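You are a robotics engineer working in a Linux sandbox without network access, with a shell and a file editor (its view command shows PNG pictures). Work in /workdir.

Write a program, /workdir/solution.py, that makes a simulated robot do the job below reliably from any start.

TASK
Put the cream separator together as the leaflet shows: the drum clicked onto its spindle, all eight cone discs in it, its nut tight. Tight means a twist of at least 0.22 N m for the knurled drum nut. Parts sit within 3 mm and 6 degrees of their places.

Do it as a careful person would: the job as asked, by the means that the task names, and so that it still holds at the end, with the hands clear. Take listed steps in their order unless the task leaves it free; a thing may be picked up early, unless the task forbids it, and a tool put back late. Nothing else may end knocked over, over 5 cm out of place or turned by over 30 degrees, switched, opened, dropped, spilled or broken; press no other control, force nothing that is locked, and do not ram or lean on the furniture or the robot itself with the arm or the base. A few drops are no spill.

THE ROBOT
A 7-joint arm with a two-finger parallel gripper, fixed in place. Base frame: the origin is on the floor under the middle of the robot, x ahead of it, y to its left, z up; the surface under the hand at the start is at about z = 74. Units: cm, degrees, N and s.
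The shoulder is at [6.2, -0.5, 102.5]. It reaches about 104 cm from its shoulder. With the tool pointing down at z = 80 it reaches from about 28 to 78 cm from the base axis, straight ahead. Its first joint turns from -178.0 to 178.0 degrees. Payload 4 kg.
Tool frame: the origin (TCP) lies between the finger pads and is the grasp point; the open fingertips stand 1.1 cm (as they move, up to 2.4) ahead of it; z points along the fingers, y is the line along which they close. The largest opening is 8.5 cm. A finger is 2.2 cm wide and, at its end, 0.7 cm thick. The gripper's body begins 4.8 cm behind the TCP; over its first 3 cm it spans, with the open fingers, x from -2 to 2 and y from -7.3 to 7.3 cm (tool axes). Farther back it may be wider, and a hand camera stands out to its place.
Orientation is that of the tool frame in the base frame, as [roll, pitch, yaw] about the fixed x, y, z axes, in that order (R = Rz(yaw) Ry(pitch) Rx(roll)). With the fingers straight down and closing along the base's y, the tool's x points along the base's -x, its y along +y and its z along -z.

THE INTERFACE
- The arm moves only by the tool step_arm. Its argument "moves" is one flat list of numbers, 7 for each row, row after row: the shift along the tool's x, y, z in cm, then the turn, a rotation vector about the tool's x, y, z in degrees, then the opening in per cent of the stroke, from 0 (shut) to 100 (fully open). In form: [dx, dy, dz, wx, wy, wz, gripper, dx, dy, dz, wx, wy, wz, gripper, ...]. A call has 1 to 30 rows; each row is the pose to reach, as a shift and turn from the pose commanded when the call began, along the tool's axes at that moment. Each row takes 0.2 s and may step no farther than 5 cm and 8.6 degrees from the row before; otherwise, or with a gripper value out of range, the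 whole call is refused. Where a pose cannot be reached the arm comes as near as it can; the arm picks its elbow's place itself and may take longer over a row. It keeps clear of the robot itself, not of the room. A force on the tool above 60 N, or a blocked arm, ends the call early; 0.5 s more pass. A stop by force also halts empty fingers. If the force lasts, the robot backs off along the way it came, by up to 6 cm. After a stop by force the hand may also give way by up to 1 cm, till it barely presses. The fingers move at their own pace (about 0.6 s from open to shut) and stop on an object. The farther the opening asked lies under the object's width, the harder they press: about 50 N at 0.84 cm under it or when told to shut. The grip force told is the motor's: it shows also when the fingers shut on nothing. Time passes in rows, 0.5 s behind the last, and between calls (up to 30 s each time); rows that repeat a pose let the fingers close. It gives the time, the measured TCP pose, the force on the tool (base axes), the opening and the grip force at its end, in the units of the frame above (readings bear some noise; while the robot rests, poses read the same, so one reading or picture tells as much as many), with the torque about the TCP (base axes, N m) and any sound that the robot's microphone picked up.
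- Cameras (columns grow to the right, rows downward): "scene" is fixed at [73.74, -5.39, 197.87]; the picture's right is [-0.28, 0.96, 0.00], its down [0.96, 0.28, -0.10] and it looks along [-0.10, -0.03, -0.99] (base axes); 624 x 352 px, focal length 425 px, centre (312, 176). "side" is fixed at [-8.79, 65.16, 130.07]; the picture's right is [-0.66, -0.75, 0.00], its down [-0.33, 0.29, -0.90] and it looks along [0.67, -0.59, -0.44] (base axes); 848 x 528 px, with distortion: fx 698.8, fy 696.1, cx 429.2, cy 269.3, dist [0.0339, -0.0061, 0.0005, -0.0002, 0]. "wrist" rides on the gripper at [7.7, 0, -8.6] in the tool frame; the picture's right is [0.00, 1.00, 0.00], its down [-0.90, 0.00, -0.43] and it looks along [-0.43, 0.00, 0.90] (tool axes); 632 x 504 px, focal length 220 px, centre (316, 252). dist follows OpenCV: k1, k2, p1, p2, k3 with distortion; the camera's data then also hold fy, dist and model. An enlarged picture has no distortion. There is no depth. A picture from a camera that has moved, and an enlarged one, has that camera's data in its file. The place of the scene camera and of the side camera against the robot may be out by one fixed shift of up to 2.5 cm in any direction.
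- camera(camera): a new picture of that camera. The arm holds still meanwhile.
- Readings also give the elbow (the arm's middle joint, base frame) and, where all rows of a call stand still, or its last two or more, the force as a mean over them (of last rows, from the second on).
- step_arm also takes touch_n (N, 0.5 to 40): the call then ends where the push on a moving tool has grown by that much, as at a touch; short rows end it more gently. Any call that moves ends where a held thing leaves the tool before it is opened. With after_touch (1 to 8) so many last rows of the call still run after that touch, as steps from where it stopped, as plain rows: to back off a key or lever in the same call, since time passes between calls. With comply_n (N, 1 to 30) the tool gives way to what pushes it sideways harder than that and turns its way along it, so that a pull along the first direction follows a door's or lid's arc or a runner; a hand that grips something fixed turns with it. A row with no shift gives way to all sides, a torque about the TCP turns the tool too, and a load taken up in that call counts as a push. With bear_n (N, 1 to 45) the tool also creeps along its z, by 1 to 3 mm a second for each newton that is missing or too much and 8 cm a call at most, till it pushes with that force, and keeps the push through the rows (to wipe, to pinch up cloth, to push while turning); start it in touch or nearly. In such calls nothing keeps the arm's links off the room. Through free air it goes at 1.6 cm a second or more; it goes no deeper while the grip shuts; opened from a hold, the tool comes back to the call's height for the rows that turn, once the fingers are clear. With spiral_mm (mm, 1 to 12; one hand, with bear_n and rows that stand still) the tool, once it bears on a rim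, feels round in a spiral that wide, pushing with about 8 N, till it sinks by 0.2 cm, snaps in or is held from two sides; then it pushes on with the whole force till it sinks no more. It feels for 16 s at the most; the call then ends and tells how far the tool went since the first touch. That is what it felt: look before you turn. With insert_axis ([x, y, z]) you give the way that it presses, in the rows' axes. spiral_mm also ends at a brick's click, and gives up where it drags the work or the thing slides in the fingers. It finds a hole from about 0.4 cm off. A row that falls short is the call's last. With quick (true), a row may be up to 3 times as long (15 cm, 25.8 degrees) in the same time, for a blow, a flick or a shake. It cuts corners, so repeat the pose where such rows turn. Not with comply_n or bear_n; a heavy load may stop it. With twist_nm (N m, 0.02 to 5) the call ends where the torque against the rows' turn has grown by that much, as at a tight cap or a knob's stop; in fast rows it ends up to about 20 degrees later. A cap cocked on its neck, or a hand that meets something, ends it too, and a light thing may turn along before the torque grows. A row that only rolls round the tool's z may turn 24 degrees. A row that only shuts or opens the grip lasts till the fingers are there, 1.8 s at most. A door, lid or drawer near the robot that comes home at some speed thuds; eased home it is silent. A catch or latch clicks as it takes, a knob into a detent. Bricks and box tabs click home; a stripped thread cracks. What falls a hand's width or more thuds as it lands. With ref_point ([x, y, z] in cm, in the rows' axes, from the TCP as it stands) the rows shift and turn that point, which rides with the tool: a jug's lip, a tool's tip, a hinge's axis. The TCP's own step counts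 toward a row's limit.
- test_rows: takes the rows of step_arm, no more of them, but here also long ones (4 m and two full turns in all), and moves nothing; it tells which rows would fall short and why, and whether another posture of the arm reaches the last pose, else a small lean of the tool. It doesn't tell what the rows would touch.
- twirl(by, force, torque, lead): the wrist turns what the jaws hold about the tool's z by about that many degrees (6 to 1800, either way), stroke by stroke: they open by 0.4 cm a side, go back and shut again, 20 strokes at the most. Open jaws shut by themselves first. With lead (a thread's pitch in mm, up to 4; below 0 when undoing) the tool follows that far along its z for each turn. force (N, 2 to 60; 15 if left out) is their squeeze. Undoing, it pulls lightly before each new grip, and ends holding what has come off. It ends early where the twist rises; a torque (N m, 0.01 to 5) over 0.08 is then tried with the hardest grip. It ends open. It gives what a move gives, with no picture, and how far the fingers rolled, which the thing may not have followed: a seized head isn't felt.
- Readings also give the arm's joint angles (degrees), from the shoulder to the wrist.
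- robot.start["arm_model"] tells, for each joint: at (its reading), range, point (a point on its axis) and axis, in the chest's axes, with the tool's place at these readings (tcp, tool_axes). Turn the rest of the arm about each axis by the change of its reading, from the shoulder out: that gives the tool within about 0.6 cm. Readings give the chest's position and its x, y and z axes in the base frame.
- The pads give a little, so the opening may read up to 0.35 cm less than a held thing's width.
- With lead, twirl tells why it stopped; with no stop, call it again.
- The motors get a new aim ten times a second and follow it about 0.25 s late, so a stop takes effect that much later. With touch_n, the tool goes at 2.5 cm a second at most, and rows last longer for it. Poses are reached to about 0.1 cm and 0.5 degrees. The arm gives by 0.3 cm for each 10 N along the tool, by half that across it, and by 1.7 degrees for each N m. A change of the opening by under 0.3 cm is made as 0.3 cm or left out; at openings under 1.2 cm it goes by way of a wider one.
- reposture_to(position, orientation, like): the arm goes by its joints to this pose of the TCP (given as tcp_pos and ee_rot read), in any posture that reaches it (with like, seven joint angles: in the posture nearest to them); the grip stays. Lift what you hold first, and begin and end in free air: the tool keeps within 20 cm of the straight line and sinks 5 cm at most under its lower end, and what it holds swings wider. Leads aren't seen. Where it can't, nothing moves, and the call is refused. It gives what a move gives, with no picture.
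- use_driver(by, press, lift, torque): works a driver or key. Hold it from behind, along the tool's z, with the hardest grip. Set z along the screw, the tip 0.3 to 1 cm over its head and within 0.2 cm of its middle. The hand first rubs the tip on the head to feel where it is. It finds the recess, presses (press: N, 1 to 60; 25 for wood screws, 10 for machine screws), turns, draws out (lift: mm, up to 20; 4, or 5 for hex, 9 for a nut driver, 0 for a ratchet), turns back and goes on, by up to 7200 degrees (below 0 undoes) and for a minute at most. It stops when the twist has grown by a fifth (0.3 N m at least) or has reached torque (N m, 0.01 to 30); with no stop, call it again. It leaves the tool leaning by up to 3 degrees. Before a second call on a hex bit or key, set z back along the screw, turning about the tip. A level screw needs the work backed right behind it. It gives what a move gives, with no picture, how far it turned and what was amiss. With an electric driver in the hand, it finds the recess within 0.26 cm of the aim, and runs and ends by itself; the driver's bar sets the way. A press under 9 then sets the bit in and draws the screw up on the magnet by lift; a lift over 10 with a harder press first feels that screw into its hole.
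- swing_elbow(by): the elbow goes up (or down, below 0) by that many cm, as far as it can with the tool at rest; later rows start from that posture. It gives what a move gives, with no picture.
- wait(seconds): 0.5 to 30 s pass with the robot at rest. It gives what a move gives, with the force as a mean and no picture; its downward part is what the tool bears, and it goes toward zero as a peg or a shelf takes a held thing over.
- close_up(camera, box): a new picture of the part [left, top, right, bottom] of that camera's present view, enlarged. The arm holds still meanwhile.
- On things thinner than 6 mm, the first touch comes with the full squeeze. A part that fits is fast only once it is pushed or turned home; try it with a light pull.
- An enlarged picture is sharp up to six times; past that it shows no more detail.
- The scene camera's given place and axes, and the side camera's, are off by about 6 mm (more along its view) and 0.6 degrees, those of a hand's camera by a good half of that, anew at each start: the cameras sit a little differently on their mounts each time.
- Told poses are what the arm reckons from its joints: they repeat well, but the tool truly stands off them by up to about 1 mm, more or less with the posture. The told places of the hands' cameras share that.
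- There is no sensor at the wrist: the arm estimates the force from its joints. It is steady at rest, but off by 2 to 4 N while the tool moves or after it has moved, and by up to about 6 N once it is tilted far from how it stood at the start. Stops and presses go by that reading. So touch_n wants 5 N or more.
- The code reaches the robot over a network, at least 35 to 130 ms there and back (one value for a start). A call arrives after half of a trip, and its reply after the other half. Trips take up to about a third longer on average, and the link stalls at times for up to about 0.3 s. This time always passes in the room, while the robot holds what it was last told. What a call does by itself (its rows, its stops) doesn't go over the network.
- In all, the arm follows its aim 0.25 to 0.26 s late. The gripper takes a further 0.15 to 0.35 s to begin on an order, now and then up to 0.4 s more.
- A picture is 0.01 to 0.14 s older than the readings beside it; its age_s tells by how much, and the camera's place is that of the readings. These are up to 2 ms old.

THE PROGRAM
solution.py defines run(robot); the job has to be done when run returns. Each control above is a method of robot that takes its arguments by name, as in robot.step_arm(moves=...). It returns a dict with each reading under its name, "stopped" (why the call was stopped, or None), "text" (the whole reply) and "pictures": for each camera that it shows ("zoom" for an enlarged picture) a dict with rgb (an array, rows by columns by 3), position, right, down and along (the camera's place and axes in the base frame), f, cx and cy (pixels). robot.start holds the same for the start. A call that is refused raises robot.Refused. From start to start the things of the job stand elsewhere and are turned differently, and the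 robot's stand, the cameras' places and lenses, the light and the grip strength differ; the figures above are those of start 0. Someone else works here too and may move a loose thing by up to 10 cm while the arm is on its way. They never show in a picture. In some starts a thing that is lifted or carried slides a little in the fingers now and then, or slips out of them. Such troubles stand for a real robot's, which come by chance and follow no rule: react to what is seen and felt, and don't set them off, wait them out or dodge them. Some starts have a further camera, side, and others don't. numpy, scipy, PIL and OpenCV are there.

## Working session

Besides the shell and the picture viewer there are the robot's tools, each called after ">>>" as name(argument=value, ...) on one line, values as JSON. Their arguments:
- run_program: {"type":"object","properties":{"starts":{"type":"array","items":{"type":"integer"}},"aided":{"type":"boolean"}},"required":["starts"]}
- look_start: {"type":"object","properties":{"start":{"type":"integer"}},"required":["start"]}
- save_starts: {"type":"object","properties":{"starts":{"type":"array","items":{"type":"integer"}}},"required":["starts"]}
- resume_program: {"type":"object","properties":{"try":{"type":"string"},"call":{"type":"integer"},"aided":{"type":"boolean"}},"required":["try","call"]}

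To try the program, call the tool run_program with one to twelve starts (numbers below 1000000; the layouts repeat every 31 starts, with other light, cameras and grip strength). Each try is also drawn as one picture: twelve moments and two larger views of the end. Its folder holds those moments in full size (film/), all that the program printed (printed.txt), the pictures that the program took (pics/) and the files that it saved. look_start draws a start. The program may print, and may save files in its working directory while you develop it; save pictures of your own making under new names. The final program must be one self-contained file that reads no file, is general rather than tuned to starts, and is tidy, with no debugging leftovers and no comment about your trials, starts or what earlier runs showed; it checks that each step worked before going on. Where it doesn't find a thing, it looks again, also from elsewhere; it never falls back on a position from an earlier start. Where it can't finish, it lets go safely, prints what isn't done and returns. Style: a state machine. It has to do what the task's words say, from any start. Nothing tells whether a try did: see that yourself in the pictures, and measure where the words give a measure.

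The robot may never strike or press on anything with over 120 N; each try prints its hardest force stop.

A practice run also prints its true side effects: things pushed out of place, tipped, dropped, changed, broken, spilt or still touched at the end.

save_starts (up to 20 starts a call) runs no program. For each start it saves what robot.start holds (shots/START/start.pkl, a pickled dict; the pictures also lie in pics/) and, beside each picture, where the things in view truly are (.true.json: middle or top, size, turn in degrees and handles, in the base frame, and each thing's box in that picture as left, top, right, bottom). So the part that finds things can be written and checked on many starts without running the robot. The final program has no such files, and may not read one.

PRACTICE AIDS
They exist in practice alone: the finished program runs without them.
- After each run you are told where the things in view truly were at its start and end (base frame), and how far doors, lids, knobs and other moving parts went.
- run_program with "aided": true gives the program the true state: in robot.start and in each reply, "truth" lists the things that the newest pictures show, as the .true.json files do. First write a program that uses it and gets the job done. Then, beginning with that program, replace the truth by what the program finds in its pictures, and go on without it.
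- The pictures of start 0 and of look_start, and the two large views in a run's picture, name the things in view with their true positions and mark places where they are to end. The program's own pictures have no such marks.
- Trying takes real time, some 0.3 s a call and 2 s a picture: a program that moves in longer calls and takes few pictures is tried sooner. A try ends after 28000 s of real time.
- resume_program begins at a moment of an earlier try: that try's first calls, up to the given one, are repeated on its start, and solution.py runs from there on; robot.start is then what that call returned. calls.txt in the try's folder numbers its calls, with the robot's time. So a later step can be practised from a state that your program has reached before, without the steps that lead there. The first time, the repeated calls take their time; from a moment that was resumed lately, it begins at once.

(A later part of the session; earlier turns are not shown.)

```bash
cd /workdir && cat src/p3_survey.py
```

```text
# ---------------------------------------------------------------- finding the parts

def hue_and_saturation(colours):
    hsv = cv2.cvtColor(np.float32(colours).reshape(1, -1, 3) / 255, cv2.COLOR_RGB2HSV).reshape(np.shape(colours))
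    return hsv[..., 0], hsv[..., 1]


def has_colour(colours, name):
    """Which of the colours pass for the named one."""
    hue, spread, palest, deepest = {
        'red': (7, 16, 0.42, 1), 'orange': (20, 12, 0.32, 1), 'yellow': (40, 14, 0.35, 1), 'brass': (36, 18, 0.25, 1),
        'green': (115, 45, 0.25, 1), 'blue': (210, 18, 0.42, 1), 'wood': (29, 14, 0.15, 0.55),
        'ivory': (40, 180, 0, 0.33), 'white': (0, 180, 0, 0.25), 'steel': (0, 180, 0, 0.4)}[name]
    hues, saturation = hue_and_saturation(colours)
    return (np.abs(wrap(hues - hue)) <= spread) & (saturation >= palest) & (saturation <= deepest)


def colours_at(points, pictures, bodies):
    """The colours of those points that are in view."""
    return np.concatenate([picture.colours(picture.project(points[None]))[0, picture.unhidden(points, bodies)]
                           for picture in pictures])


def colour_match(body, pictures, others=()):
    """The share of a body that shows in its colour; 1 if it mirrors its surroundings or too little of it is in view."""
    colours = colours_at(body.pose.to_world(body.shape.surface(0.8)), pictures, [body, *others])
    return has_colour(colours, body.shape.colour).mean() if len(colours) >= 6 and body.shape.colour != 'steel' else 1.0


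def headed(body, pictures, others=()):
    """The body spun to the heading that its nose's colour and its block's edges show, and how clearly (0 to 1)."""
    nose, block = body.shape.nose, body.shape.blocks[0]
    poses = [body.pose.spun(spin) for spin in np.arange(0, 360, 0.75)]
    bodies = [Body(replace(body.shape, blocks=[]), body.pose), *others]
    directions = np.stack([(pose * block.pose).R[:, 0] for pose in poses])[:, None]

    def share(local, measure):
        points, total, count = np.stack([pose.to_world(local) for pose in poses]), 0.0, 10
        for picture in pictures:
            seen = picture.unhidden(points.reshape(-1, 3), bodies).reshape(points.shape[:2])
            total, count = total + (seen * measure(picture, points)).sum(1), count + seen.sum(1)
        return total / count

    def coloured(picture, points):
        return has_colour(picture.colours(picture.project(points)), nose.colour)

    def edged(picture, points):
        return agreement(picture, points, edge_normals(picture, points, directions), 0.1)

    scores = (share(nose.on, coloured) - 0.7 * share(nose.beside, coloured) + 2 * share(block.long_edges(), edged)) / 3
    scores = ndimage.gaussian_filter1d(scores, 1.0, mode='wrap')
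    return Body(body.shape, poses[np.argmax(scores)]), scores.max()


def tint(colours):
    """A colour without its brightness."""
    logs = np.log(colours + 8.0)
    return logs - logs.mean(-1, keepdims=True)


class Plan:
    """A raster over a stretch of the table, with the pictures that show it. Rows run along x, columns along y."""

    CELL = 0.2

    def __init__(self, pictures, low, high):
        self.pictures, self.low = pictures, np.array(low, float)
        self.xy = np.stack(np.meshgrid(*(np.arange(a, b, self.CELL) for a, b in zip(low, high)), indexing='ij'), -1)

    def view(self, picture, z):
        """A picture laid onto the level z, and the mask of what it covers."""
        camera = picture.camera
        pixels = picture.pixels((self.xy @ camera.R[:2] + (z * UP - camera.p) @ camera.R).astype(np.float32))
        return picture.colours(pixels), picture.shows(pixels)

    def at(self, image, points):
        cells = np.rint((np.asarray(points)[..., :2] - self.low) / self.CELL).astype(int)
        cells = np.clip(cells, 0, np.array(image.shape[:2]) - 1)
        return image[cells[..., 0], cells[..., 1]]

    def round_mean(self, image, radius, weight=np.ones_like):
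        """For each cell, the mean of an image along a circle round it, weighted by twice the bearing."""
        steps = np.arange(-int(radius / self.CELL) - 3, int(radius / self.CELL) + 4) * self.CELL
        rows, cols = np.meshgrid(steps, steps, indexing='ij')
        ring = np.exp(-0.5 * ((np.hypot(rows, cols) - radius) / 0.14) ** 2)
        kernel = ring / ring.sum() * weight(2 * np.arctan2(rows, cols))
        return cv2.filter2D(np.float32(image), -1, np.float32(kernel), borderType=cv2.BORDER_CONSTANT)

    def standing(self, shape, z):
        """The likely places of a part that stands upright at the level z, with their scores, the best first."""
        total, weight, best = 0.0, 0.0, 0.0
        for picture in self.pictures:
            score = 0.0
            for radius, height in shape.marks:
                image, covered = self.view(picture, z + height)
                for part, wave in zip(edge_field(image, 3.0), (np.cos, np.sin)):
                    score = score + self.round_mean(part * covered, radius, wave) / len(shape.marks)
            image, covered = self.view(picture, z + shape.patch[1])
            share = self.round_mean(covered, shape.radius)
            coloured = self.round_mean(has_colour(image, shape.colour) & covered, shape.patch[0])
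            score = score / np.maximum(share, 0.7) * np.minimum(1, 0.2 + 2 * coloured)
            total, weight, best = total + score * share, weight + share, np.maximum(best, score)
        scores = (best + total / np.maximum(weight, 0.7)) / 2
        peaks = np.argwhere((scores == ndimage.maximum_filter(scores, 15)) & (scores > 0.3))
        return sorted(((Body(shape, upright(*self.xy[row, col], z)), scores[row, col]) for row, col in peaks),
                      key=lambda entry: -entry[1])

    def shown(self, test, z):
        """The cells of the level z whose colour passes a test in at least one picture."""
        views = (self.view(picture, z) for picture in self.pictures)
        return np.any([test(image) & covered for image, covered in views], axis=0)

    def nearest(self, test, z):
        """The same, in the picture taken nearest to each cell, and for each cell that picture's number."""
        views = [self.view(picture, z) for picture in self.pictures]
        numbers = np.argmin([np.linalg.norm(self.xy - picture.camera.p[:2], axis=-1) + 1e3 * ~covered
                             for picture, (_, covered) in zip(self.pictures, views)], axis=0)
        return np.choose(numbers, [test(image) for image, _ in views]), numbers

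    def blobs(self, mask, trim=0.6):
        """The connected parts of a mask, as arrays of places, the largest first."""
        mask = cv2.morphologyEx(np.uint8(mask), cv2.MORPH_OPEN, np.ones((round(trim / self.CELL),) * 2))
        labels, _ = ndimage.label(mask)
        found = [self.xy[box][labels[box] == k + 1] for k, box in enumerate(ndimage.find_objects(labels))]
        return sorted(found, key=len, reverse=True)


def is_smooth(image, slope=3.0):
    return np.hypot(*edge_field(image, slope)) < 0.6


def table_test(colour):
    """A test for the parts of an image that look like the bare table of this colour."""
    def test(image):
        brighter = np.maximum(0, np.log((image.sum(-1) + 1) / colour.sum()) - 0.2)
        return is_smooth(image) & (np.linalg.norm(tint(image) - tint(colour), axis=-1) + 0.5 * brighter < 0.17)
    return test


def rectangle(places):
    """The smallest rectangle round places: its pose on the table, with x along its short side, and its sides."""
    middle, sides, yaw = cv2.minAreaRect(np.float32(places))
    return upright(*middle, TABLE, yaw + 90 * (sides[0] > sides[1])), sorted(sides)


def find_leaflet(places):
    """The leaning leaflet, from the places of the table that it hides."""
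    corners = cv2.approxPolyDP(cv2.convexHull(np.float32(places)), 1.0, True)[:, 0]
    sides = [(a, b) for a, b in zip(corners, np.roll(corners, -1, 0)) if (a + b)[0] / 2 < places[:, 0].mean()]
    a, b = sorted(max(sides, key=lambda side: abs(side[1][1] - side[0][1])), key=lambda end: end[1])
    foot = upright(*(a + b) / 2, TABLE, bearing(b - a) - 90)
    width = LEAFLET_WIDTH + 2 + abs(np.linalg.norm(b - a) - LEAFLET_WIDTH)
    return Block(foot * Pose(about_y(LEAFLET_LEAN), np.zeros(3)) * upright(10, 0, 0), (20, width, LEAFLET_LENGTH))


def resting_slack(body):
    """How far a body that rests on something may be off, along its own axes and about them."""
    lying = body.shape.lying and abs(body.pose.tilt - body.shape.lying) < 2 and abs(body.pose.R[2, 1]) < 0.1
    return (0.1, 0.5, 0.5, 5, 0.7) if lying else (0.5, 0.5, 0.3, 3, 3)


class Scene:
    """What is known of the table and the things on it."""

    def __init__(self):
        self.stack = []         # the housing and the parts that are in place
        self.loose = []
        self.fixtures = []      # the board with its pegs, and the leaflet
        self.board = None
        self.racks = []         # the kinds of parts that the board has racks for, and the racks' places
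        self.plan = None
        self.top = None         # the plan's cells that lie on the table
        self.bare = None        # those that some picture shows with nothing on them

    def things(self, but=None):
        return [thing for thing in self.stack + self.loose + self.fixtures if thing is not but]

    def bodies(self, but=None):
        return [body for body in self.stack + self.loose if body is not but]

    def floor(self, point):
        on_board = self.board is not None and self.board.distance(np.array([*point[:2], TABLE + 0.4])) < 0
        return TABLE + BOARD_TOP * on_board

    def lay_out(self, pictures):
        """Maps the table from pictures that cover it."""
        self.plan = plan = Plan(pictures, (20, -84), (104, 84))
        image, covered = plan.view(pictures[len(pictures) // 2], TABLE)
        ahead = covered & (plan.xy[..., 0] > 42) & (plan.xy[..., 1] < 10)
        self.bare = plan.shown(table_test(np.median(image[ahead], axis=0)), TABLE)
        places, *others = plan.blobs(self.bare, 1.6)
        for blob in others:
            joined = np.concatenate([places, blob])
            if len(blob) * Plan.CELL ** 2 > 350 and rectangle(joined)[1][1] < TABLE_WIDTH + 4:
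                places = joined
        pose, sides = rectangle(places)
        self.top = np.all(np.abs((plan.xy - pose.p[:2]) @ pose.R[:2, :2]) < np.array(sides) / 2 - 0.3, axis=-1)
        self.top &= plan.shown(lambda view: True, TABLE)

    def unexplained(self, things, margin):
        """The cells of the table that are covered by something else than these things."""
        covered = self.top & ~self.bare
        places = self.plan.xy[covered]
        heights = TABLE + np.array([0.4, 2, 4, 8])
        points = np.stack([np.c_[places, np.full(len(places), z)] for z in heights])
        for thing in things:
            near = thing.distance(points).min(0) < margin
            if isinstance(thing, Body) and thing.pose.tilt < 20:
                near |= np.linalg.norm(places - thing.pose.p[:2], axis=1) < thing.shape.radius
            points, places = points[:, ~near], places[~near]
        left = np.zeros_like(covered)
        left[tuple(np.rint((places - self.plan.low) / Plan.CELL).astype(int).T)] = True
        return left

    def strays(self):
        """The stretches of the table and the board on which edges show that belong to nothing known."""
        plan = self.plan
        edges, numbers = plan.nearest(lambda image: ~is_smooth(image, 9.0), TABLE + 0.4)
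        points = np.dstack([plan.xy, np.full(edges.shape, TABLE + 0.4)])
        flat_board = Block(self.board.pose.raised(-5), (*self.board.size[:2], 10))
        edges &= ndimage.binary_erosion(self.top, iterations=4) & (np.abs(flat_board.distance(points)) > 1.0)
        sights = np.array([picture.camera.p for picture in plan.pictures])[numbers[edges]] - points[edges]
        rays = points[edges] + sights / sights[:, 2:] * np.r_[0:6:1.0, 6:34:2.0][:, None, None]
        left = np.arange(rays.shape[1])
        for thing in self.things(but=self.board):
            left = left[thing.distance(rays[:, left]).min(0) > 0.9]
        strays = np.zeros_like(edges)
        strays[tuple(np.argwhere(edges)[left].T)] = True
        return plan.blobs(ndimage.binary_closing(strays, iterations=7), 0.6)

    def has_room(self, body):
        """Whether a body that was made out can be where it seems to be."""
        inside = Pose(body.pose.R, body.middle).to_world(0.6 * (body.shape.skin - body.shape.height / 2 * UP))
        if not self.is_racked(body.shape, body.middle) and any(
                isinstance(fixture, Body) and fixture.distance(inside).min() < 0 for fixture in self.fixtures):
            return False
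        return self.plan.at(self.top, body.middle) and all(
            np.linalg.norm((other.middle - body.middle)[:2]) > 0.8 * max(other.shape.radius, body.shape.radius)
            and other.distance(inside).min() > 0 for other in self.bodies())

    def level(self, shape, point):
        """The height at which a part would stand at a point: on its rack, on the board or on the table."""
        if self.board is None or self.is_racked(shape, point):
            return TABLE + ON_BOARD.get(shape, 0.0)
        return self.floor(point)

    def find_standing(self, shape, count):
        """Adds up to so many upright parts of a kind to the loose things."""
        levels = {TABLE + level for level in (ON_BOARD.get(shape, 0.0), 0.0, BOARD_TOP)} if count else ()
        guesses = sorted((entry for level in levels for entry in self.plan.standing(shape, level)), key=lambda entry: -entry[1])
        for guess, score in guesses:
            if count > 0 and score > 0.45 and guess.pose.p[2] == self.level(shape, guess.pose.p) and self.has_room(guess):
                found = fit(guess, self.plan.pictures, (0.4, 0.4, 0.4, 1, 1), self.bodies())
                if found.support > 0.45:
                    body = Body(shape, upright(*found.body.pose.p[:2], guess.pose.p[2]))
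                    self.loose.append(headed(body, self.plan.pictures, self.bodies())[0] if shape.nose else body)
                    count -= 1

    def find_fixtures(self):
        """Finds the board, what the parts stand on there, and the leaflet."""
        plan, aside = self.plan, [body for body in self.bodies() if body.shape not in ON_BOARD]
        wood = plan.shown(lambda image: has_colour(image, 'wood'), TABLE + BOARD_TOP) & self.unexplained(aside, 1.0)
        discs = np.array([body.pose.p for body in self.loose if body.shape is DISC])
        blobs = [blob for blob in plan.blobs(wood, 1.4) if len(blob) > 2000]
        if not blobs or not len(discs):
            raise Setback('the board with the discs was not found')
        pose, sides = rectangle(min(blobs, key=lambda blob: np.linalg.norm(blob.mean(0) - discs.mean(0)[:2])))
        wooden = Block(pose, (*sides, BOARD_TOP))
        self.racks = [(body.shape, body.pose.p) for body in self.loose
                      if body.shape in ON_BOARD and wooden.distance(body.pose.p[None])[0] < 1.5]
        grid, spans = rectangle([rack[:2] for _, rack in self.racks])
        if np.abs(np.add(spans, 2 * BOARD_MARGIN) - sides).max() < 2.0:
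            pose, sides = grid, np.add(spans, 2 * BOARD_MARGIN)
        self.board = Block(pose, (*sides, BOARD_TOP))
        self.fixtures = [self.board]
        for body in self.loose:
            foot = Pose(pose.R, np.array([*body.pose.p[:2], TABLE]))
            body.pose = body.pose.raised(self.level(body.shape, foot.p) - body.pose.p[2])
            if not self.is_racked(body.shape, foot.p):
                continue
            if body.shape in (DISC, NECKED):
                self.fixtures.append(Body(PEG, foot))
            elif body.shape is RING:
                self.fixtures += [Block(foot * upright(0, side * RAIL_OFFSET, 0), RAIL) for side in (-1, 1)]
            elif body.shape is PLUG:
                self.fixtures.append(Body(PLUG_HOLDER, foot))
        hidden = plan.blobs(self.unexplained(self.things(), 1.5), 2.0)
        if hidden and len(hidden[0]) * Plan.CELL ** 2 > 150:
            self.fixtures.append(find_leaflet(hidden[0]))

    def find_fallen(self, shapes):
        """Looks for these parts, however they lie, wherever something unknown covers the table."""
        for blob in self.strays()[:4] if shapes else []:
            place = np.array([*blob.mean(0), TABLE])
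            reach = min(np.linalg.norm(blob - place[:2], axis=1).max(), 6.0)
            pictures = sorted(self.plan.pictures, key=lambda picture: np.linalg.norm(picture.camera.p - place))[:3]
            fits = [self.find_near(shape, place, reach, pictures) for shape in set(shapes)
                    if len(blob) * Plan.CELL ** 2 > 0.5 * shape.radius ** 2]
            best = max((found for found in fits if found), key=lambda found: found.quality, default=None)
            if best:
                self.loose.append(Body(best.body.shape, self.grounded(best.body)))
                shapes.remove(best.body.shape)

    def find_near(self, shape, point, reach, pictures, but=None):
        """The best fit of a part that lies, in any way and on anything, within reach of a point; or None."""
        others, space = self.bodies(but), Space(shape, point, reach, self.things(but))
        guesses = [guess for guess in space.guesses(pictures, 24) if not self.is_known(guess, but)]
        for found in best_fits(guesses[:12], pictures, (0.6, 0.6, 0.6, 10, 10), others, reach=2.0 * space.blur):
            if (found.count > 60 and found.support > 0.5 and not self.is_known(found.body, but)
                    and colour_match(found.body, pictures, others) > 0.3):
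                return found
        return None

    def is_known(self, body, but):
        return any(other.shape is body.shape and np.linalg.norm(other.middle - body.middle) < 0.45 for other in self.bodies(but))

    def grounded(self, body):
        """A body's pose, made exact if it seems to rest on the table or the board."""
        for rest in body.shape.rests():
            pose = upright(0, 0, self.floor(body.middle), bearing(body.pose.axis)) * rest
            pose = Pose(swing(body.pose.axis, pose.axis) @ body.pose.R, pose.p)
            shift = body.middle - Body(body.shape, pose).middle
            if angle_between(pose.axis, body.pose.axis) < 3.5 and abs(shift[2]) < 0.35:
                return pose.shifted(shift * [1, 1, 0])
        return body.pose

    def is_racked(self, shape, point):
        return any(kind is shape and np.linalg.norm((rack - point)[:2]) < 1.2 for kind, rack in self.racks)
```

```bash
cd /workdir && cat src/p4_arm.py src/p5_plan.py
```

```text
# ---------------------------------------------------------------- the arm

SHOULDER = np.array([6.0, 0.0, 102.5])
UPPER_ARM, FOREARM, WRIST_TO_TCP = 42.1, 31.45, 30.95
FOREARM_RADIUS = 7.0        # with room for an elbow that swings aside
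JOINT_LIMITS = np.array([175, 126, 175, 145, 175, 117, 175.0])
REACH = 71.8                # of the wrist from the shoulder, short of a stretched elbow


def pose_at(joints):
    upper = about_z(joints[0]) @ about_y(joints[1])
    fore = upper @ about_z(-joints[2]) @ about_y(joints[3])
    tool = fore @ about_z(-joints[4]) @ about_y(joints[5]) @ about_z(180 - joints[6])
    return Pose(tool, SHOULDER + UPPER_ARM * upper[:, 2] + FOREARM * fore[:, 2] + WRIST_TO_TCP * tool[:, 2])


def wrist_of(tool):
    return tool.p - WRIST_TO_TCP * tool.axis - SHOULDER


def posture(tool):
    """The joint angles for a tool pose, with the elbow up; None if it is out of reach."""
    wrist = wrist_of(tool)
    span = np.linalg.norm(wrist)
    if not 20 < span < REACH or np.hypot(*wrist[:2]) < 12:
        return None
    elbow = np.degrees(np.arccos((span ** 2 - UPPER_ARM ** 2 - FOREARM ** 2) / (2 * UPPER_ARM * FOREARM)))
    shoulder = angle_between(wrist / span, UP) - np.degrees(np.arcsin(FOREARM * np.sin(np.radians(elbow)) / span))
    hand = (about_z(bearing(wrist)) @ about_y(shoulder + elbow)).T @ tool.R @ about_z(180)
    roll = wrap(2 * bearing(hand[:, 2])) / 2
    bent = about_z(-roll) @ hand
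    pitch = np.degrees(np.arctan2(bent[0, 2], bent[2, 2]))
    joints = np.array([bearing(wrist), shoulder, 0, elbow, -roll, pitch, -bearing((about_y(-pitch) @ bent)[:, 0])])
    return joints if np.all(np.abs(joints) < JOINT_LIMITS - 5) else None


def forearm(joints):
    """Points along the forearm."""
    elbow = SHOULDER + UPPER_ARM * (about_z(joints[0]) @ about_y(joints[1]))[:, 2]
    return np.linspace(elbow, SHOULDER + wrist_of(pose_at(joints)), 7)


def strain(joints):
    """A cost for postures near the joints' limits or with a stretched elbow."""
    margins = np.append(JOINT_LIMITS - np.abs(joints), joints[3] - 15)
    return np.sum(np.maximum(0, 1 - margins / 30) ** 2) * 3 + (joints[6] / 180) ** 2 + (joints[4] / 120) ** 2


def within_reach(tool):
    """The pose itself, or the nearest one at its height that the wrist reaches."""
    wrist = wrist_of(tool)
    out = np.hypot(*wrist[:2])
    nearest, farthest = np.sqrt(np.maximum(np.array([29.0, REACH - 0.5]) ** 2 - wrist[2] ** 2, 15.0 ** 2))
    return tool.shifted((np.clip(out, nearest, farthest) - out) * unit(wrist * [1, 1, 0]))


def subdivided(poses, step, angle):
    """The poses that follow the first one, filled in so that no step is longer than given."""
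    filled = []
    for a, b in zip(poses, poses[1:]):
        count = int(max(1, *np.ceil(np.array(a.gap(b)) / [step, angle])))
        filled += [a.toward(b, k / count) for k in range(1, count + 1)]
    return filled


class Arm:
    """The robot's controls, in terms of tool poses in the base frame."""

    def __init__(self, robot):
        self.robot = robot
        self.reply = robot.wait(seconds=0.5)
        self.lens = robot.camera(camera='wrist')['pictures']['wrist']
        self.mount = Mount(self.reply, self.lens)
        self.aim = self.pose
        self.opening = FULL_OPENING

    @property
    def pose(self):
        return tool_pose(self.reply)

    @property
    def joints(self):
        return np.array(self.reply['joint angles'], float)

    @property
    def width(self):
        return self.reply['width']

    def call(self, control, **arguments):
        """Runs a control after which the arm's aim is where it stands."""
        try:
            self.reply = getattr(self.robot, control)(**arguments)
        except self.robot.Refused as refusal:
            raise Setback(f'{control} was refused: {refusal}')
        self.aim = self.pose
        return self.reply

    def follow(self, poses, step=3.0, angle=6.0, **options):
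        """Moves through the poses. Returns why it was stopped on the way, if it was."""
        waiting = subdivided([self.aim, *poses], step, angle)
        while waiting:
            batch, waiting = waiting[:30], waiting[30:]
            rows = [[*self.aim.to_local(pose.p), *turn_vector(self.aim.R.T @ pose.R), 100 * self.opening / FULL_OPENING]
                    for pose in batch]
            stopped = self.call('step_arm', moves=[float(value) for row in rows for value in row], **options)['stopped']
            if stopped:
                return stopped
            if np.all(np.array(batch[-1].gap(self.pose)) < [0.25, 1.2]):
                self.aim = batch[-1].toward(self.pose, 0.3)
        return None

    def go(self, *poses, **options):
        """Moves through the poses, with nothing expected in the way."""
        for way in (poses, poses[-1:], poses[-1:]):
            stopped = self.follow(way, **options)
            if stopped:
                raise Setback(f'the arm was stopped: {stopped}')
            if np.all(np.array(poses[-1].gap(self.pose)) < [0.6, 3.0]):
                return
            self.follow([self.aim])
        raise Setback('the arm did not get to its place')

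    def settle(self, pose):
        """Goes to a pose and makes up for what is missing."""
        self.go(pose, step=1.5)
        for _ in range(2):
            if np.any(np.array(pose.gap(self.pose)) > [0.08, 0.6]):
                self.go(self.aim * self.pose.inverse() * self.pose.toward(pose, 0.8))

    def rise(self, height):
        """Goes up to a height, or as near to it as the arm gets."""
        if self.pose.p[2] < height:
            self.follow([within_reach(self.pose.raised(height - self.pose.p[2]))], step=1.5, touch_n=15)

    def rest(self):
        """Lets the arm come to rest, so that its reading holds for the next picture."""
        self.reply = self.robot.wait(seconds=0.5)

    def set_opening(self, opening):
        self.opening = float(np.clip(opening, 0, FULL_OPENING))
        self.follow([self.aim] * 2)

    def repost(self, pose):
        """Goes by the joints to a pose in free air, with the elbow up."""
        angles = Rotation.from_matrix(pose.R).as_euler('xyz', degrees=True)
        if posture(pose) is None:
            raise Setback('a place is out of reach')
        self.call('reposture_to', position=pose.p.tolist(), orientation=angles.tolist(), like=posture(pose).tolist())

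    def picture(self, points=None):
        """A picture of the hand camera, enlarged to the points if some are given."""
        box = np.array([[72, 0], [560, 389.0]])
        if points is not None:
            lens, seen = self.lens, (self.pose * self.mount.pose).to_local(points)
            size = np.array(lens['rgb'].shape[1::-1])
            pixels = np.clip([lens['cx'], lens['cy']] + lens['f'] * seen[:, :2] / np.maximum(seen[:, 2:], 1), 0, size)
            half = size / 2 * np.clip((np.ptp(pixels, axis=0) / size).max(), 0.2, 1)
            middle = np.clip((pixels.min(0) + pixels.max(0)) / 2, half, size - half)
            box = np.array([middle - half, middle + half])
        reply = self.robot.close_up(camera='wrist', box=[int(round(value)) for value in box.ravel()])
        return Picture(reply['pictures']['zoom'], self.mount, self.width)

    def picture_of(self, body, margin=1.5):
        skin = body.pose.to_world(body.shape.skin)
        return self.picture(skin + margin * unit(skin - body.middle))

    def viewpoint(self, point, distance, yaw=0.0, lean=12.0, aside=0.0):
        """A tool pose from which the camera sees a point. At a lean of 12 it looks straight down on it."""
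        R = about_z(bearing(point - SHOULDER) + 180 + yaw) @ DOWN @ about_y(lean)
        sight = R @ about_y(-12) @ turn([aside, 0, 0]) @ UP
        return within_reach(Pose(R, point - distance * sight - R @ self.mount.told.p))


# ---------------------------------------------------------------- planning

def room(points, radii, things):
    """The least gap between some balls and the things or the table."""
    gaps = [(points[..., 2] - radii).min() - TABLE]
    rough = points.reshape(-1, 3)[::min(7, points.size // 30 + 1)]
    for thing in things:
        if thing.distance(rough).min() < 9:
            gaps.append((thing.distance(points) - radii).min())
    return min(gaps)


def hand_room(tools, opening, things, spare=0.25):
    """The least gap round the hand at these poses. All but its fingers need some room to spare."""
    fingers, rest = hand_balls(round(opening, 1))
    balls = np.concatenate([fingers, rest + [0, 0, 0, spare]])
    return room(np.stack([tool.to_world(balls[:, :3]) for tool in tools]), balls[:, 3], things)


def part_room(poses, shape, things):
    return room(np.stack([pose.to_world(shape.skin) for pose in poses]), 0.0, things)


def least_cost(start, goal, grip, lean, tip):
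    """What a move costs at the least, for the tool's tilt at its two ends."""
    tilts = np.array([start.tilt, goal.tilt + tip]) - abs(lean)
    return np.sum((tilts / 25) ** 2) + 2 * grip.cost + (tip / 20) ** 2 if np.abs(tilts).max() < 80 else np.inf


@dataclass(frozen=True)
class Hold:
    """A grip, the side from which it is taken, and the tool's lean about the line on which it closes."""
    grip: Grip
    side: float
    lean: float

    @property
    def on_pad(self):
        """The place of contact in the tool's frame."""
        return np.array([-np.sign(self.lean) * self.grip.corner, 0, fingertip(self.grip.width) - self.grip.bite])

    @property
    def tool(self):
        """The tool's pose in the part's frame."""
        R = about_z(self.side) @ DOWN @ about_y(self.lean)
        contact = about_z(self.side) @ [0, self.grip.radius, self.grip.height]
        return Pose(R, contact - R @ self.on_pad)

    def suits(self, shape):
        """Whether the shut hand meets the part with its pads alone."""
        aloft = upright(0, 0, 10 * TABLE)
        return hand_room([aloft * self.tool], self.grip.width, [Body(shape, aloft)], spare=0) > -0.35

    def tipped(self, shape, pose, angle):
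        """An upright pose, tipped about the rim of its foot so that the tool leans less by that angle."""
        side, way = about_z(self.side), np.sign(self.lean)
        return pose * Pose(side @ about_y(-way * angle) @ side.T, np.zeros(3)).about(side @ [-way * shape.foot, 0, 0])


@dataclass
class Station:
    """Where the hand takes a part or lets it go."""
    hold: Hold
    rest: Pose          # how the part rests there
    part: Pose          # how it is held there, which differs if it is let go tipped and falls onto its foot
    rise: float         # how high over it the hand comes and leaves
    drop: float         # how far over its place the part is let go, as the hand gets no lower
    cost: float

    @property
    def tool(self):
        return self.part * self.hold.tool


def squared(body, yaw=0.0):
    """The pose of a body whose heading does not matter, spun to a yaw or, if it is tilted, so that its y is level."""
    pose = body.pose
    if body.shape.nose:
        return pose
    return pose.spun(yaw - bearing(pose.R[:, 0]) if abs(pose.axis[2]) > 0.997 else bearing(pose.R[2]) + 180)


class Planner:
    """Chooses holds that suit both ends of a move, and ways on which nothing is touched."""

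    def __init__(self, scene):
        self.scene = scene
        self.failed = []        # the tool poses at which taking a part went wrong

    def station(self, shape, rest, hold, rise, things, drops, tip):
        pose = hold.tipped(shape, rest, tip)
        tool = pose * hold.tool
        if abs(tool.R[2, 1]) > 0.7 or tool.axis[2] > 0.05:
            return None
        postures = [posture(tool), posture(tool.raised(rise))]
        if any(joints is None for joints in postures) or room(forearm(postures[0]), FOREARM_RADIUS, things) < 0:
            return None
        for drop in np.arange(drops[0], drops[1] + 0.1, 0.4):
            if all(hand_room([tool.raised(drop)], opening, things) > 0.1 for opening in (hold.grip.open, hold.grip.width)):
                break
        else:
            return None
        way = [tool.raised(height) for height in np.linspace(drop, rise, 7)]
        gap = hand_room(way, hold.grip.open, things)
        if gap < 0.1 or hand_room(way, hold.grip.open, [Body(shape, pose.raised(drop))]) < 0.05:
            return None
        cost = max(map(strain, postures)) + (angle_between(-tool.axis, UP) / 25) ** 2 + 0.5 * drop + 0.5 / min(gap, 2.0)
        cost += hold.grip.cost + (tip / 20) ** 2
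        cost += min(max(0, -hold.lean) / 12, 5)     # the camera sees best from above
        cost += 8 * tool.R[2, 1] ** 2               # jaws that close level leave the part where it lies
        cost += 6 * sum(np.all(np.array(tool.gap(failed)) < [2.5, 25]) for failed in self.failed)
        return Station(hold, rest, pose, rise, drop, cost)

    def stations(self, body, grip, lean, rise, things, drops=(0, 0), tip=0):
        """The stations for a grip and a lean, from all sides that work."""
        pose = squared(body, bearing(self.scene.board.pose.R[:, 0]))
        found = (self.station(body.shape, pose, Hold(grip, side, lean), rise, things, drops, tip) for side in range(0, 360, 15))
        return [station for station in found if station]

    def moves(self, body, goals, rise, drops=(0, 0), max_lean=180, tips=(0,)):
        """Yields the best pair of stations for each of the goals to which a body can be moved."""
        shape, things, picks = body.shape, self.scene.things(but=body), {}
        grips = [replace(grip, radius=radius) for grip in shape.grips for radius in {grip.radius, -grip.radius}]
        options = [(grip, lean, tip) for grip in grips for size in grip.leans for lean in {size, -size} for tip in tips
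                   if tip <= size <= max_lean and Hold(grip, 0, lean).suits(shape)]
        for goal in goals:
            best = np.inf, None
            for least, (grip, lean, tip) in sorted(((least_cost(body.pose, goal, *option), option) for option in options),
                                                   key=lambda entry: entry[0]):
                if least >= best[0] - 0.5:
                    break
                if (grip, lean) not in picks:
                    picks[grip, lean] = self.stations(body, grip, lean, PICK_RISE, things)
                places = picks[grip, lean] and self.stations(
                    Body(shape, goal), grip, lean, rise, things, TIPPED_DROPS if tip else drops, tip)
                for pick, place in itertools.product(picks[grip, lean], places):
                    if (not shape.nose or pick.hold.side == place.hold.side) and pick.cost + place.cost < best[0]:
                        best = pick.cost + place.cost, (pick, place)
            if best[1]:
                yield best[1]

    def first_move(self, body, goals, onward, **options):
        """The move to the first of the goals from which onward(body) finds a plan, or None."""
        moves = self.moves(body, goals, STOPOVER_RISE, **options)
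        return next((move for move in moves if self.supposing(body, move[1].rest, onward)), None)

    def free_spots(self, body, radius):
        """Places on the bare table with that much room round them, the handiest first."""
        scene, plan = self.scene, self.scene.plan
        inside = ndimage.distance_transform_edt(scene.top)[::10, ::10] * Plan.CELL
        places = np.dstack([plan.xy[::10, ::10], np.full(inside.shape, TABLE + 0.5)])
        gaps = np.min([inside + 1] + [thing.distance(places + z * UP) for thing in scene.things(but=body)
                                      for z in (0, 3, 7)], axis=0)
        cost = (np.abs(np.linalg.norm(places[..., :2] - SHOULDER[:2], axis=-1) - 52) / 6) ** 2 \
            + np.linalg.norm(places - body.middle, axis=-1) / 15 - np.minimum(gaps - radius, 7) / 1.5
        spots = []
        for place in places[gaps > radius][np.argsort(cost[gaps > radius])]:
            if all(np.linalg.norm(place[:2] - spot) > 7 for spot in spots):
                spots.append(place[:2])
        return spots[:6]

    def stopover(self, body, onward):
        """A move that stands a part on the table, or the ring on its rack, so that onward(body) finds a plan."""
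        shape = body.shape
        if shape is RING:
            return self.first_move(body, [upright(*rack) for kind, rack in self.scene.racks if kind is RING], onward)
        yaws = bearing(body.pose.R[:, 0]) + np.array([0, 60, -60, 120, -120, 180] if shape.nose else [0])
        goals = [upright(*spot, TABLE, yaw) for spot in self.free_spots(body, shape.radius + (5.0 if shape.blocks else 2.0))
                 for yaw in yaws]
        squat = body.pose.tilt > 60 and shape.toppling > 55
        tips = [tip for tip in (0, 20, 35, 50, 60) if tip < shape.toppling - 8] if squat else [0]
        return self.first_move(body, goals, onward, tips=tips)

    def turnabout(self, body, onward):
        """A move that takes a part that is not upright into the open, so that onward(body) finds a plan."""
        shape, goals = body.shape, []
        spots = self.free_spots(body, max(shape.height / 2, shape.radius) + 2)[:3]
        for rest, spot in itertools.product(shape.rests()[1:], spots):
            for yaw in (90, -90, 0, 45, -45) if rest.tilt < 179 or shape.nose else (0,):
                goal = upright(0, 0, TABLE, bearing(spot - SHOULDER[:2]) + yaw) * rest
                goals.append(goal.shifted([*(spot - Body(shape, goal).middle[:2]), 0]))
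        return self.first_move(body, goals, onward, drops=(0, 1.2))

    def clearing(self, body, onward):
        """A loose neighbour that keeps onward(body) from finding a plan, and a move that takes it out of the way."""
        near = sorted((other for other in self.scene.loose if other is not body and other.shape not in ON_BOARD),
                      key=lambda other: other.distance(body.middle[None])[0])
        for other in near[:3]:
            if self.supposing(other, other.pose.raised(-50), lambda _: onward(body)):
                move = self.stopover(other, lambda _: onward(body))
                if move:
                    return other, move
        return body, None

    @staticmethod
    def supposing(body, pose, plan):
        """What a plan would be if the body stood at that pose."""
        kept, body.pose = body.pose, pose
        try:
            return plan(body)
        finally:
            body.pose = kept

    def route(self, start, joints, goal, opening, held=None):
        """Tool poses that lead up, across by the joints, and down to the goal. held is a body in the tool's frame."""
        things, target = self.scene.things(), posture(goal)
        if target is None:
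            raise Setback('a place is out of reach')
        if np.linalg.norm((goal.p - start.p)[:2]) > 10:
            things.append(LOOSE_LAYER)
        count = int(np.abs(target - joints).max() / 6) + 2
        across = [start, *(pose_at(between) for between in np.linspace(joints, target, count)[1:-1]), goal]
        for level in np.arange(min(start.p[2], goal.p[2]), TABLE + 58, 1.5):
            way = [within_reach(tool.raised(max(0.0, level - tool.p[2]))) for tool in across]
            tools = [way[0], *subdivided(way, 2.0, 8.0)]
            if hand_room(tools, opening, things) > 1.2 and (
                    held is None or part_room([tool * held.pose for tool in tools], held.shape, things) > 1.0):
                return [way[0], *way, way[-1], goal]
        raise Setback('no free way was found')


PICK_RISE, STOPOVER_RISE = 6.0, 4.0
TIPPED_DROPS = (0.0, 2.4)
LOOSE_LAYER = Block(upright(0, 0, TABLE), (400, 400, 9.0))     # in which a thing may have been moved unseen
```

```bash
cd /workdir && sed -n 1,260p src/p6_job.py
```

```text
# ---------------------------------------------------------------- the job

@dataclass
class Step:
    """A part and its place: the height of its foot over the housing's, and its heading from the label."""
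    shape: Shape
    height: float
    heading: float = 0.0
    drops: tuple = (0.0, 0.0)   # how far it may slide down the drum's tube by itself, at least and at most
    entry: float = 0.8          # how far over its place the close fit begins
    proud: float = 0.0          # how far over its place it comes to rest until it is fastened


DISC_PITCH = 0.6
STEPS = [
    Step(DRUM, 6.3, entry=1.5, proud=0.6), Step(RING, 8.55, drops=(0.55, 2.6)),
    *(Step(DISC, 9.15 + k * DISC_PITCH, drops=(0.2, 4.6), entry=7.15 - k * DISC_PITCH) for k in range(8)),
    Step(NECKED, 9.15 + 8 * DISC_PITCH, drops=(0.0, 0.8), entry=2.35),
    Step(HOOD, 9.1, entry=1.3), Step(NUT, 17.9, proud=0.8),
    Step(MILK, 9.5, heading=-60), Step(CREAM, 17.1, heading=60), Step(CHAMBER, 19.9), Step(FLOAT, 20.2),
    Step(TANK, 22.9), Step(PLUG, 23.2, entry=1.5, proud=1.4)]
SEARCH_ORDER = [TANK, MILK, CREAM, CHAMBER, NECKED, RING, FLOAT, PLUG, HOOD, NUT, DISC, DRUM]
NUT_TORQUE, NUT_PITCH = 0.35, 1.75
SURE = 0.55                     # the support from which a fit is believed
SEARCH_REACH = 7.0
TRIES = 6                       # setbacks that one step may have
MOVES = 16                      # and moves that it may take


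class State(Enum):
    SURVEY = auto()
    CHOOSE = auto()
    SEARCH = auto()
    PLAN = auto()
    APPROACH = auto()
    GRASP = auto()
    CARRY = auto()
    SET = auto()
    FASTEN = auto()
    RELEASE = auto()
    CHECK = auto()
    JUDGE = auto()
    RECOVER = auto()
    FINISH = auto()


class Job:
    """The state machine. Each state is a method that returns the next state."""

    def __init__(self, robot):
        self.arm = Arm(robot)
        self.scene = Scene()
        self.planner = Planner(self.scene)
        self.steps = list(STEPS)
        self.part = None            # the body that is being worked on
        self.pick = self.place = None
        self.final = False          # whether this move ends in the part's place
        self.held = None            # the part, in the tool's frame
        self.lost_at = None         # where it left the hand by mishap
        self.aside = np.zeros(3)    # the shift with which the last disc slid onto the tube
        self.fastened = False       # whether the part of the present step has been pressed home or tightened
        self.setbacks = 0           # in the present step
        self.moves = 0              # likewise

    def run(self):
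        state = State.SURVEY
        while state is not State.FINISH:
            try:
                state = getattr(self, state.name.lower())()
            except Exception as setback:
                print(f'{state.name.lower()}: {setback}')
                if state in (State.APPROACH, State.GRASP):
                    self.planner.failed.append(self.pick.tool)
                self.setbacks += 1
                state = State.FINISH if self.setbacks > TRIES + 2 else State.RECOVER
        self.finish()

    # ------------------------------------------------------------ states

    def survey(self):
        """Looks over the whole table, each time from other places, and finds the parts that are still to go in."""
        arm, scene = self.arm, self.scene
        arm.rise(self.safe_height())
        arm.opening = 0.0
        ahead, height, count = ((45, 44, 5), (48, 41, 5), (43, 43, 6))[self.setbacks % 3]
        views = [Pose(about_z(180) @ DOWN @ about_y(13), np.array([ahead, y, TABLE + height]))
                 for y in np.linspace(-42, 42, count)]
        arm.repost(views[0])
        pictures = []
        for view in views:
            arm.go(view, step=4.5)
            pictures.append(arm.picture())
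        scene.loose = []
        if not scene.board:
            scene.lay_out(pictures)
            self.calibrate()
        scene.lay_out(pictures)
        for shape in SEARCH_ORDER:
            scene.find_standing(shape, self.missing(shape))
        if not scene.board:
            scene.find_fixtures()
        scene.find_fallen([shape for shape in SEARCH_ORDER for _ in range(self.missing(shape))])
        return State.CHOOSE

    def choose(self):
        """Takes a part for the next step, and looks closely at it unless it stands as usual."""
        if not self.steps:
            return State.FINISH
        shape = self.steps[0].shape
        if self.missing(shape):
            return State.SEARCH
        self.part = part = self.candidates()[0]
        astray = shape in ON_BOARD and not self.scene.is_racked(shape, part.middle)
        if (self.setbacks or shape.nose or astray or part.pose.tilt > 20) and not self.inspect(part):
            self.scene.loose.remove(part)
            return State.CHOOSE
        return State.PLAN

    def search(self):
        """Looks for a part that the survey did not show: in its place, where it fell and where something unknown lies."""
        scene, shape, goal = self.scene, self.steps[0].shape, self.goal()
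        places = [np.array([*blob.mean(0), TABLE]) for blob in scene.strays()[:3]]
        if self.lost_at is not None:
            below = np.array([*self.lost_at[:2], TABLE])
            places = [goal.p, below, *places, *(below + circle(1.6 * SEARCH_REACH, 0, np.arange(0, 360, 60)))]
        for place in places:
            pictures = self.views(place + circle(SEARCH_REACH + shape.radius, shape.height / 2 + 1, np.arange(0, 360, 20)))
            found = pictures and scene.find_near(shape, place, SEARCH_REACH, pictures)
            if found and self.inspect(found.body):
                self.part = found.body
                if self.misfit(self.part, goal) < 1:
                    return State.JUDGE
                scene.loose.append(self.part)
                return State.PLAN
        raise Setback(f'the {shape.name} was not found')

    def plan(self):
        """Plans the next move: of a part to its place if that can be done in one, else one that prepares for it."""
        self.moves += 1
        for part in [self.part] + [body for body in self.candidates() if body is not self.part]:
            move = self.final_move(part)
            self.final = move is not None
            move = move or self.preparing_move(part)
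            if not move:
                part, move = self.planner.clearing(part, lambda body: self.final_move(body) or self.preparing_move(body))
            if move and self.moves <= MOVES:
                self.part, (self.pick, self.place) = part, move
                return State.APPROACH
        raise Setback(f'no hold was found for the {self.part.shape.name}')

    def approach(self):
        """Comes down over the part, looking from three heights."""
        arm, part, pick = self.arm, self.part, self.pick
        arm.opening = pick.hold.grip.open
        high = (within_reach(pick.tool.raised(max(pick.rise, TABLE + level - pick.tool.p[2]))) for level in (18, 15, 12))
        self.travel(next((tool for tool in high if posture(tool) is not None), pick.tool.raised(pick.rise)))
        self.check_surroundings()
        arm.go(pick.tool.raised(pick.rise), touch_n=12)
        pictures = [arm.picture_of(part, 2.5)]
        self.locate(part, pictures, 1.5)
        arm.go(self.grasp_pose().raised(2.5), touch_n=12)
        pictures.append(arm.picture_of(part))
        self.locate(part, pictures, 0.3)
        return State.GRASP

    def grasp(self):
        arm, part, grip = self.arm, self.part, self.pick.hold.grip
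        tool = self.grasp_pose()
        arm.go(tool.raised(2.2))
        arm.go(tool, step=0.4, touch_n=9)
        arm.settle(tool)
        arm.set_opening(grip.width - grip.squeeze)
        self.check_grip()
        self.held = Body(part.shape, arm.pose.inverse() * part.pose)
        self.scene.loose.remove(part)
        if self.final and self.awaits_fastening(part):
            return State.FASTEN
        arm.go(tool.raised(self.pick.rise), step=1.2)
        self.measure_held()
        return State.CARRY

    def carry(self):
        self.travel(self.set_pose().raised(self.place.rise))
        return State.SET

    def set(self):
        """Lowers the part onto its place. Where it catches, it is lifted, measured anew and tried a little aside."""
        arm, place = self.arm, self.place
        step = self.steps[0] if self.final else Step(self.part.shape, 0.0)
        for aside in [self.aside, *circle(0.11, 0, [180, 0]), np.zeros(3), *circle(0.12, 0, [120, 240, 60, 300])]:
            self.measure_held()
            tool = self.set_pose().shifted(aside)
            arm.settle(tool.raised(min(place.rise - 0.7, arm.pose.p[2] - tool.p[2])))
            self.lower(tool, place.drop, step.entry)
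            self.check_grip()
            if arm.pose.p[2] - tool.p[2] < place.drop + step.proud + (0.35 if self.final else 0.8):
                self.aside = aside * (step.shape is DISC)
                return State.FASTEN if step.proud else State.RELEASE
            arm.go(arm.aim.raised(1.2), step=0.6)
        raise Setback(f'the {self.part.shape.name} catches on its way down')

    def fasten(self):
        """Tightens the nut, or presses the drum or the plug home."""
        shape = self.part.shape
        self.fastened = self.tighten() if shape is NUT else self.press()
        if not self.fastened:
            self.let_go()
            raise Setback(f'the {shape.name} did not get fast')
        return State.RELEASE

    def release(self):
        self.let_go()
        return State.CHECK

    def check(self):
        """Sees whether the part is where it was to go."""
        part, goal = self.part, self.place.rest
        part.pose = goal
        if part.shape.nose or not self.is_seen(part, [self.arm.picture_of(part)], 0.5) or self.misfit(part, goal) > 0.8:
            part.pose = goal
            if not self.inspect(part):
                raise Setback(f'the {part.shape.name} is not where it was put')
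        if self.final:
            return State.JUDGE
        self.scene.loose.append(part)
        return State.PLAN if part.shape is self.steps[0].shape else State.CHOOSE

    def judge(self):
        """Ends the step if its part sits right; if not, the part is taken up again."""
        part, goal = self.part, self.goal()
        if self.misfit(part, goal) < 1 and (self.fastened or not self.steps[0].proud):
            self.scene.stack.append(Body(part.shape, goal))
            self.steps.pop(0)
            self.setbacks, self.moves, self.lost_at, self.fastened, self.planner.failed = 0, 0, None, False, []
            return State.CHOOSE
        print(f'check: the {part.shape.name} does not sit right')
        self.setbacks, self.fastened = self.setbacks + 1, False
        self.scene.loose.append(part)
        return State.FINISH if self.setbacks > TRIES else State.PLAN

    def recover(self):
        """Frees the hand and takes it up, for a new start from the survey."""
        arm = self.arm
        if self.held:
            if self.is_gripped():
                self.put_down()
            self.lost_at = (arm.pose * self.held.pose).p
        self.held = None
        if self.pick:
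            arm.set_opening(max(arm.width, self.pick.hold.grip.open))
        arm.rise(self.safe_height())
        return State.FINISH if self.setbacks > TRIES else State.SURVEY

    def finish(self):
        """Takes the hand clear and tells what is left."""
        with suppress(Setback):
            self.arm.rise(self.arm.pose.p[2] + 6)
        if self.steps:
```

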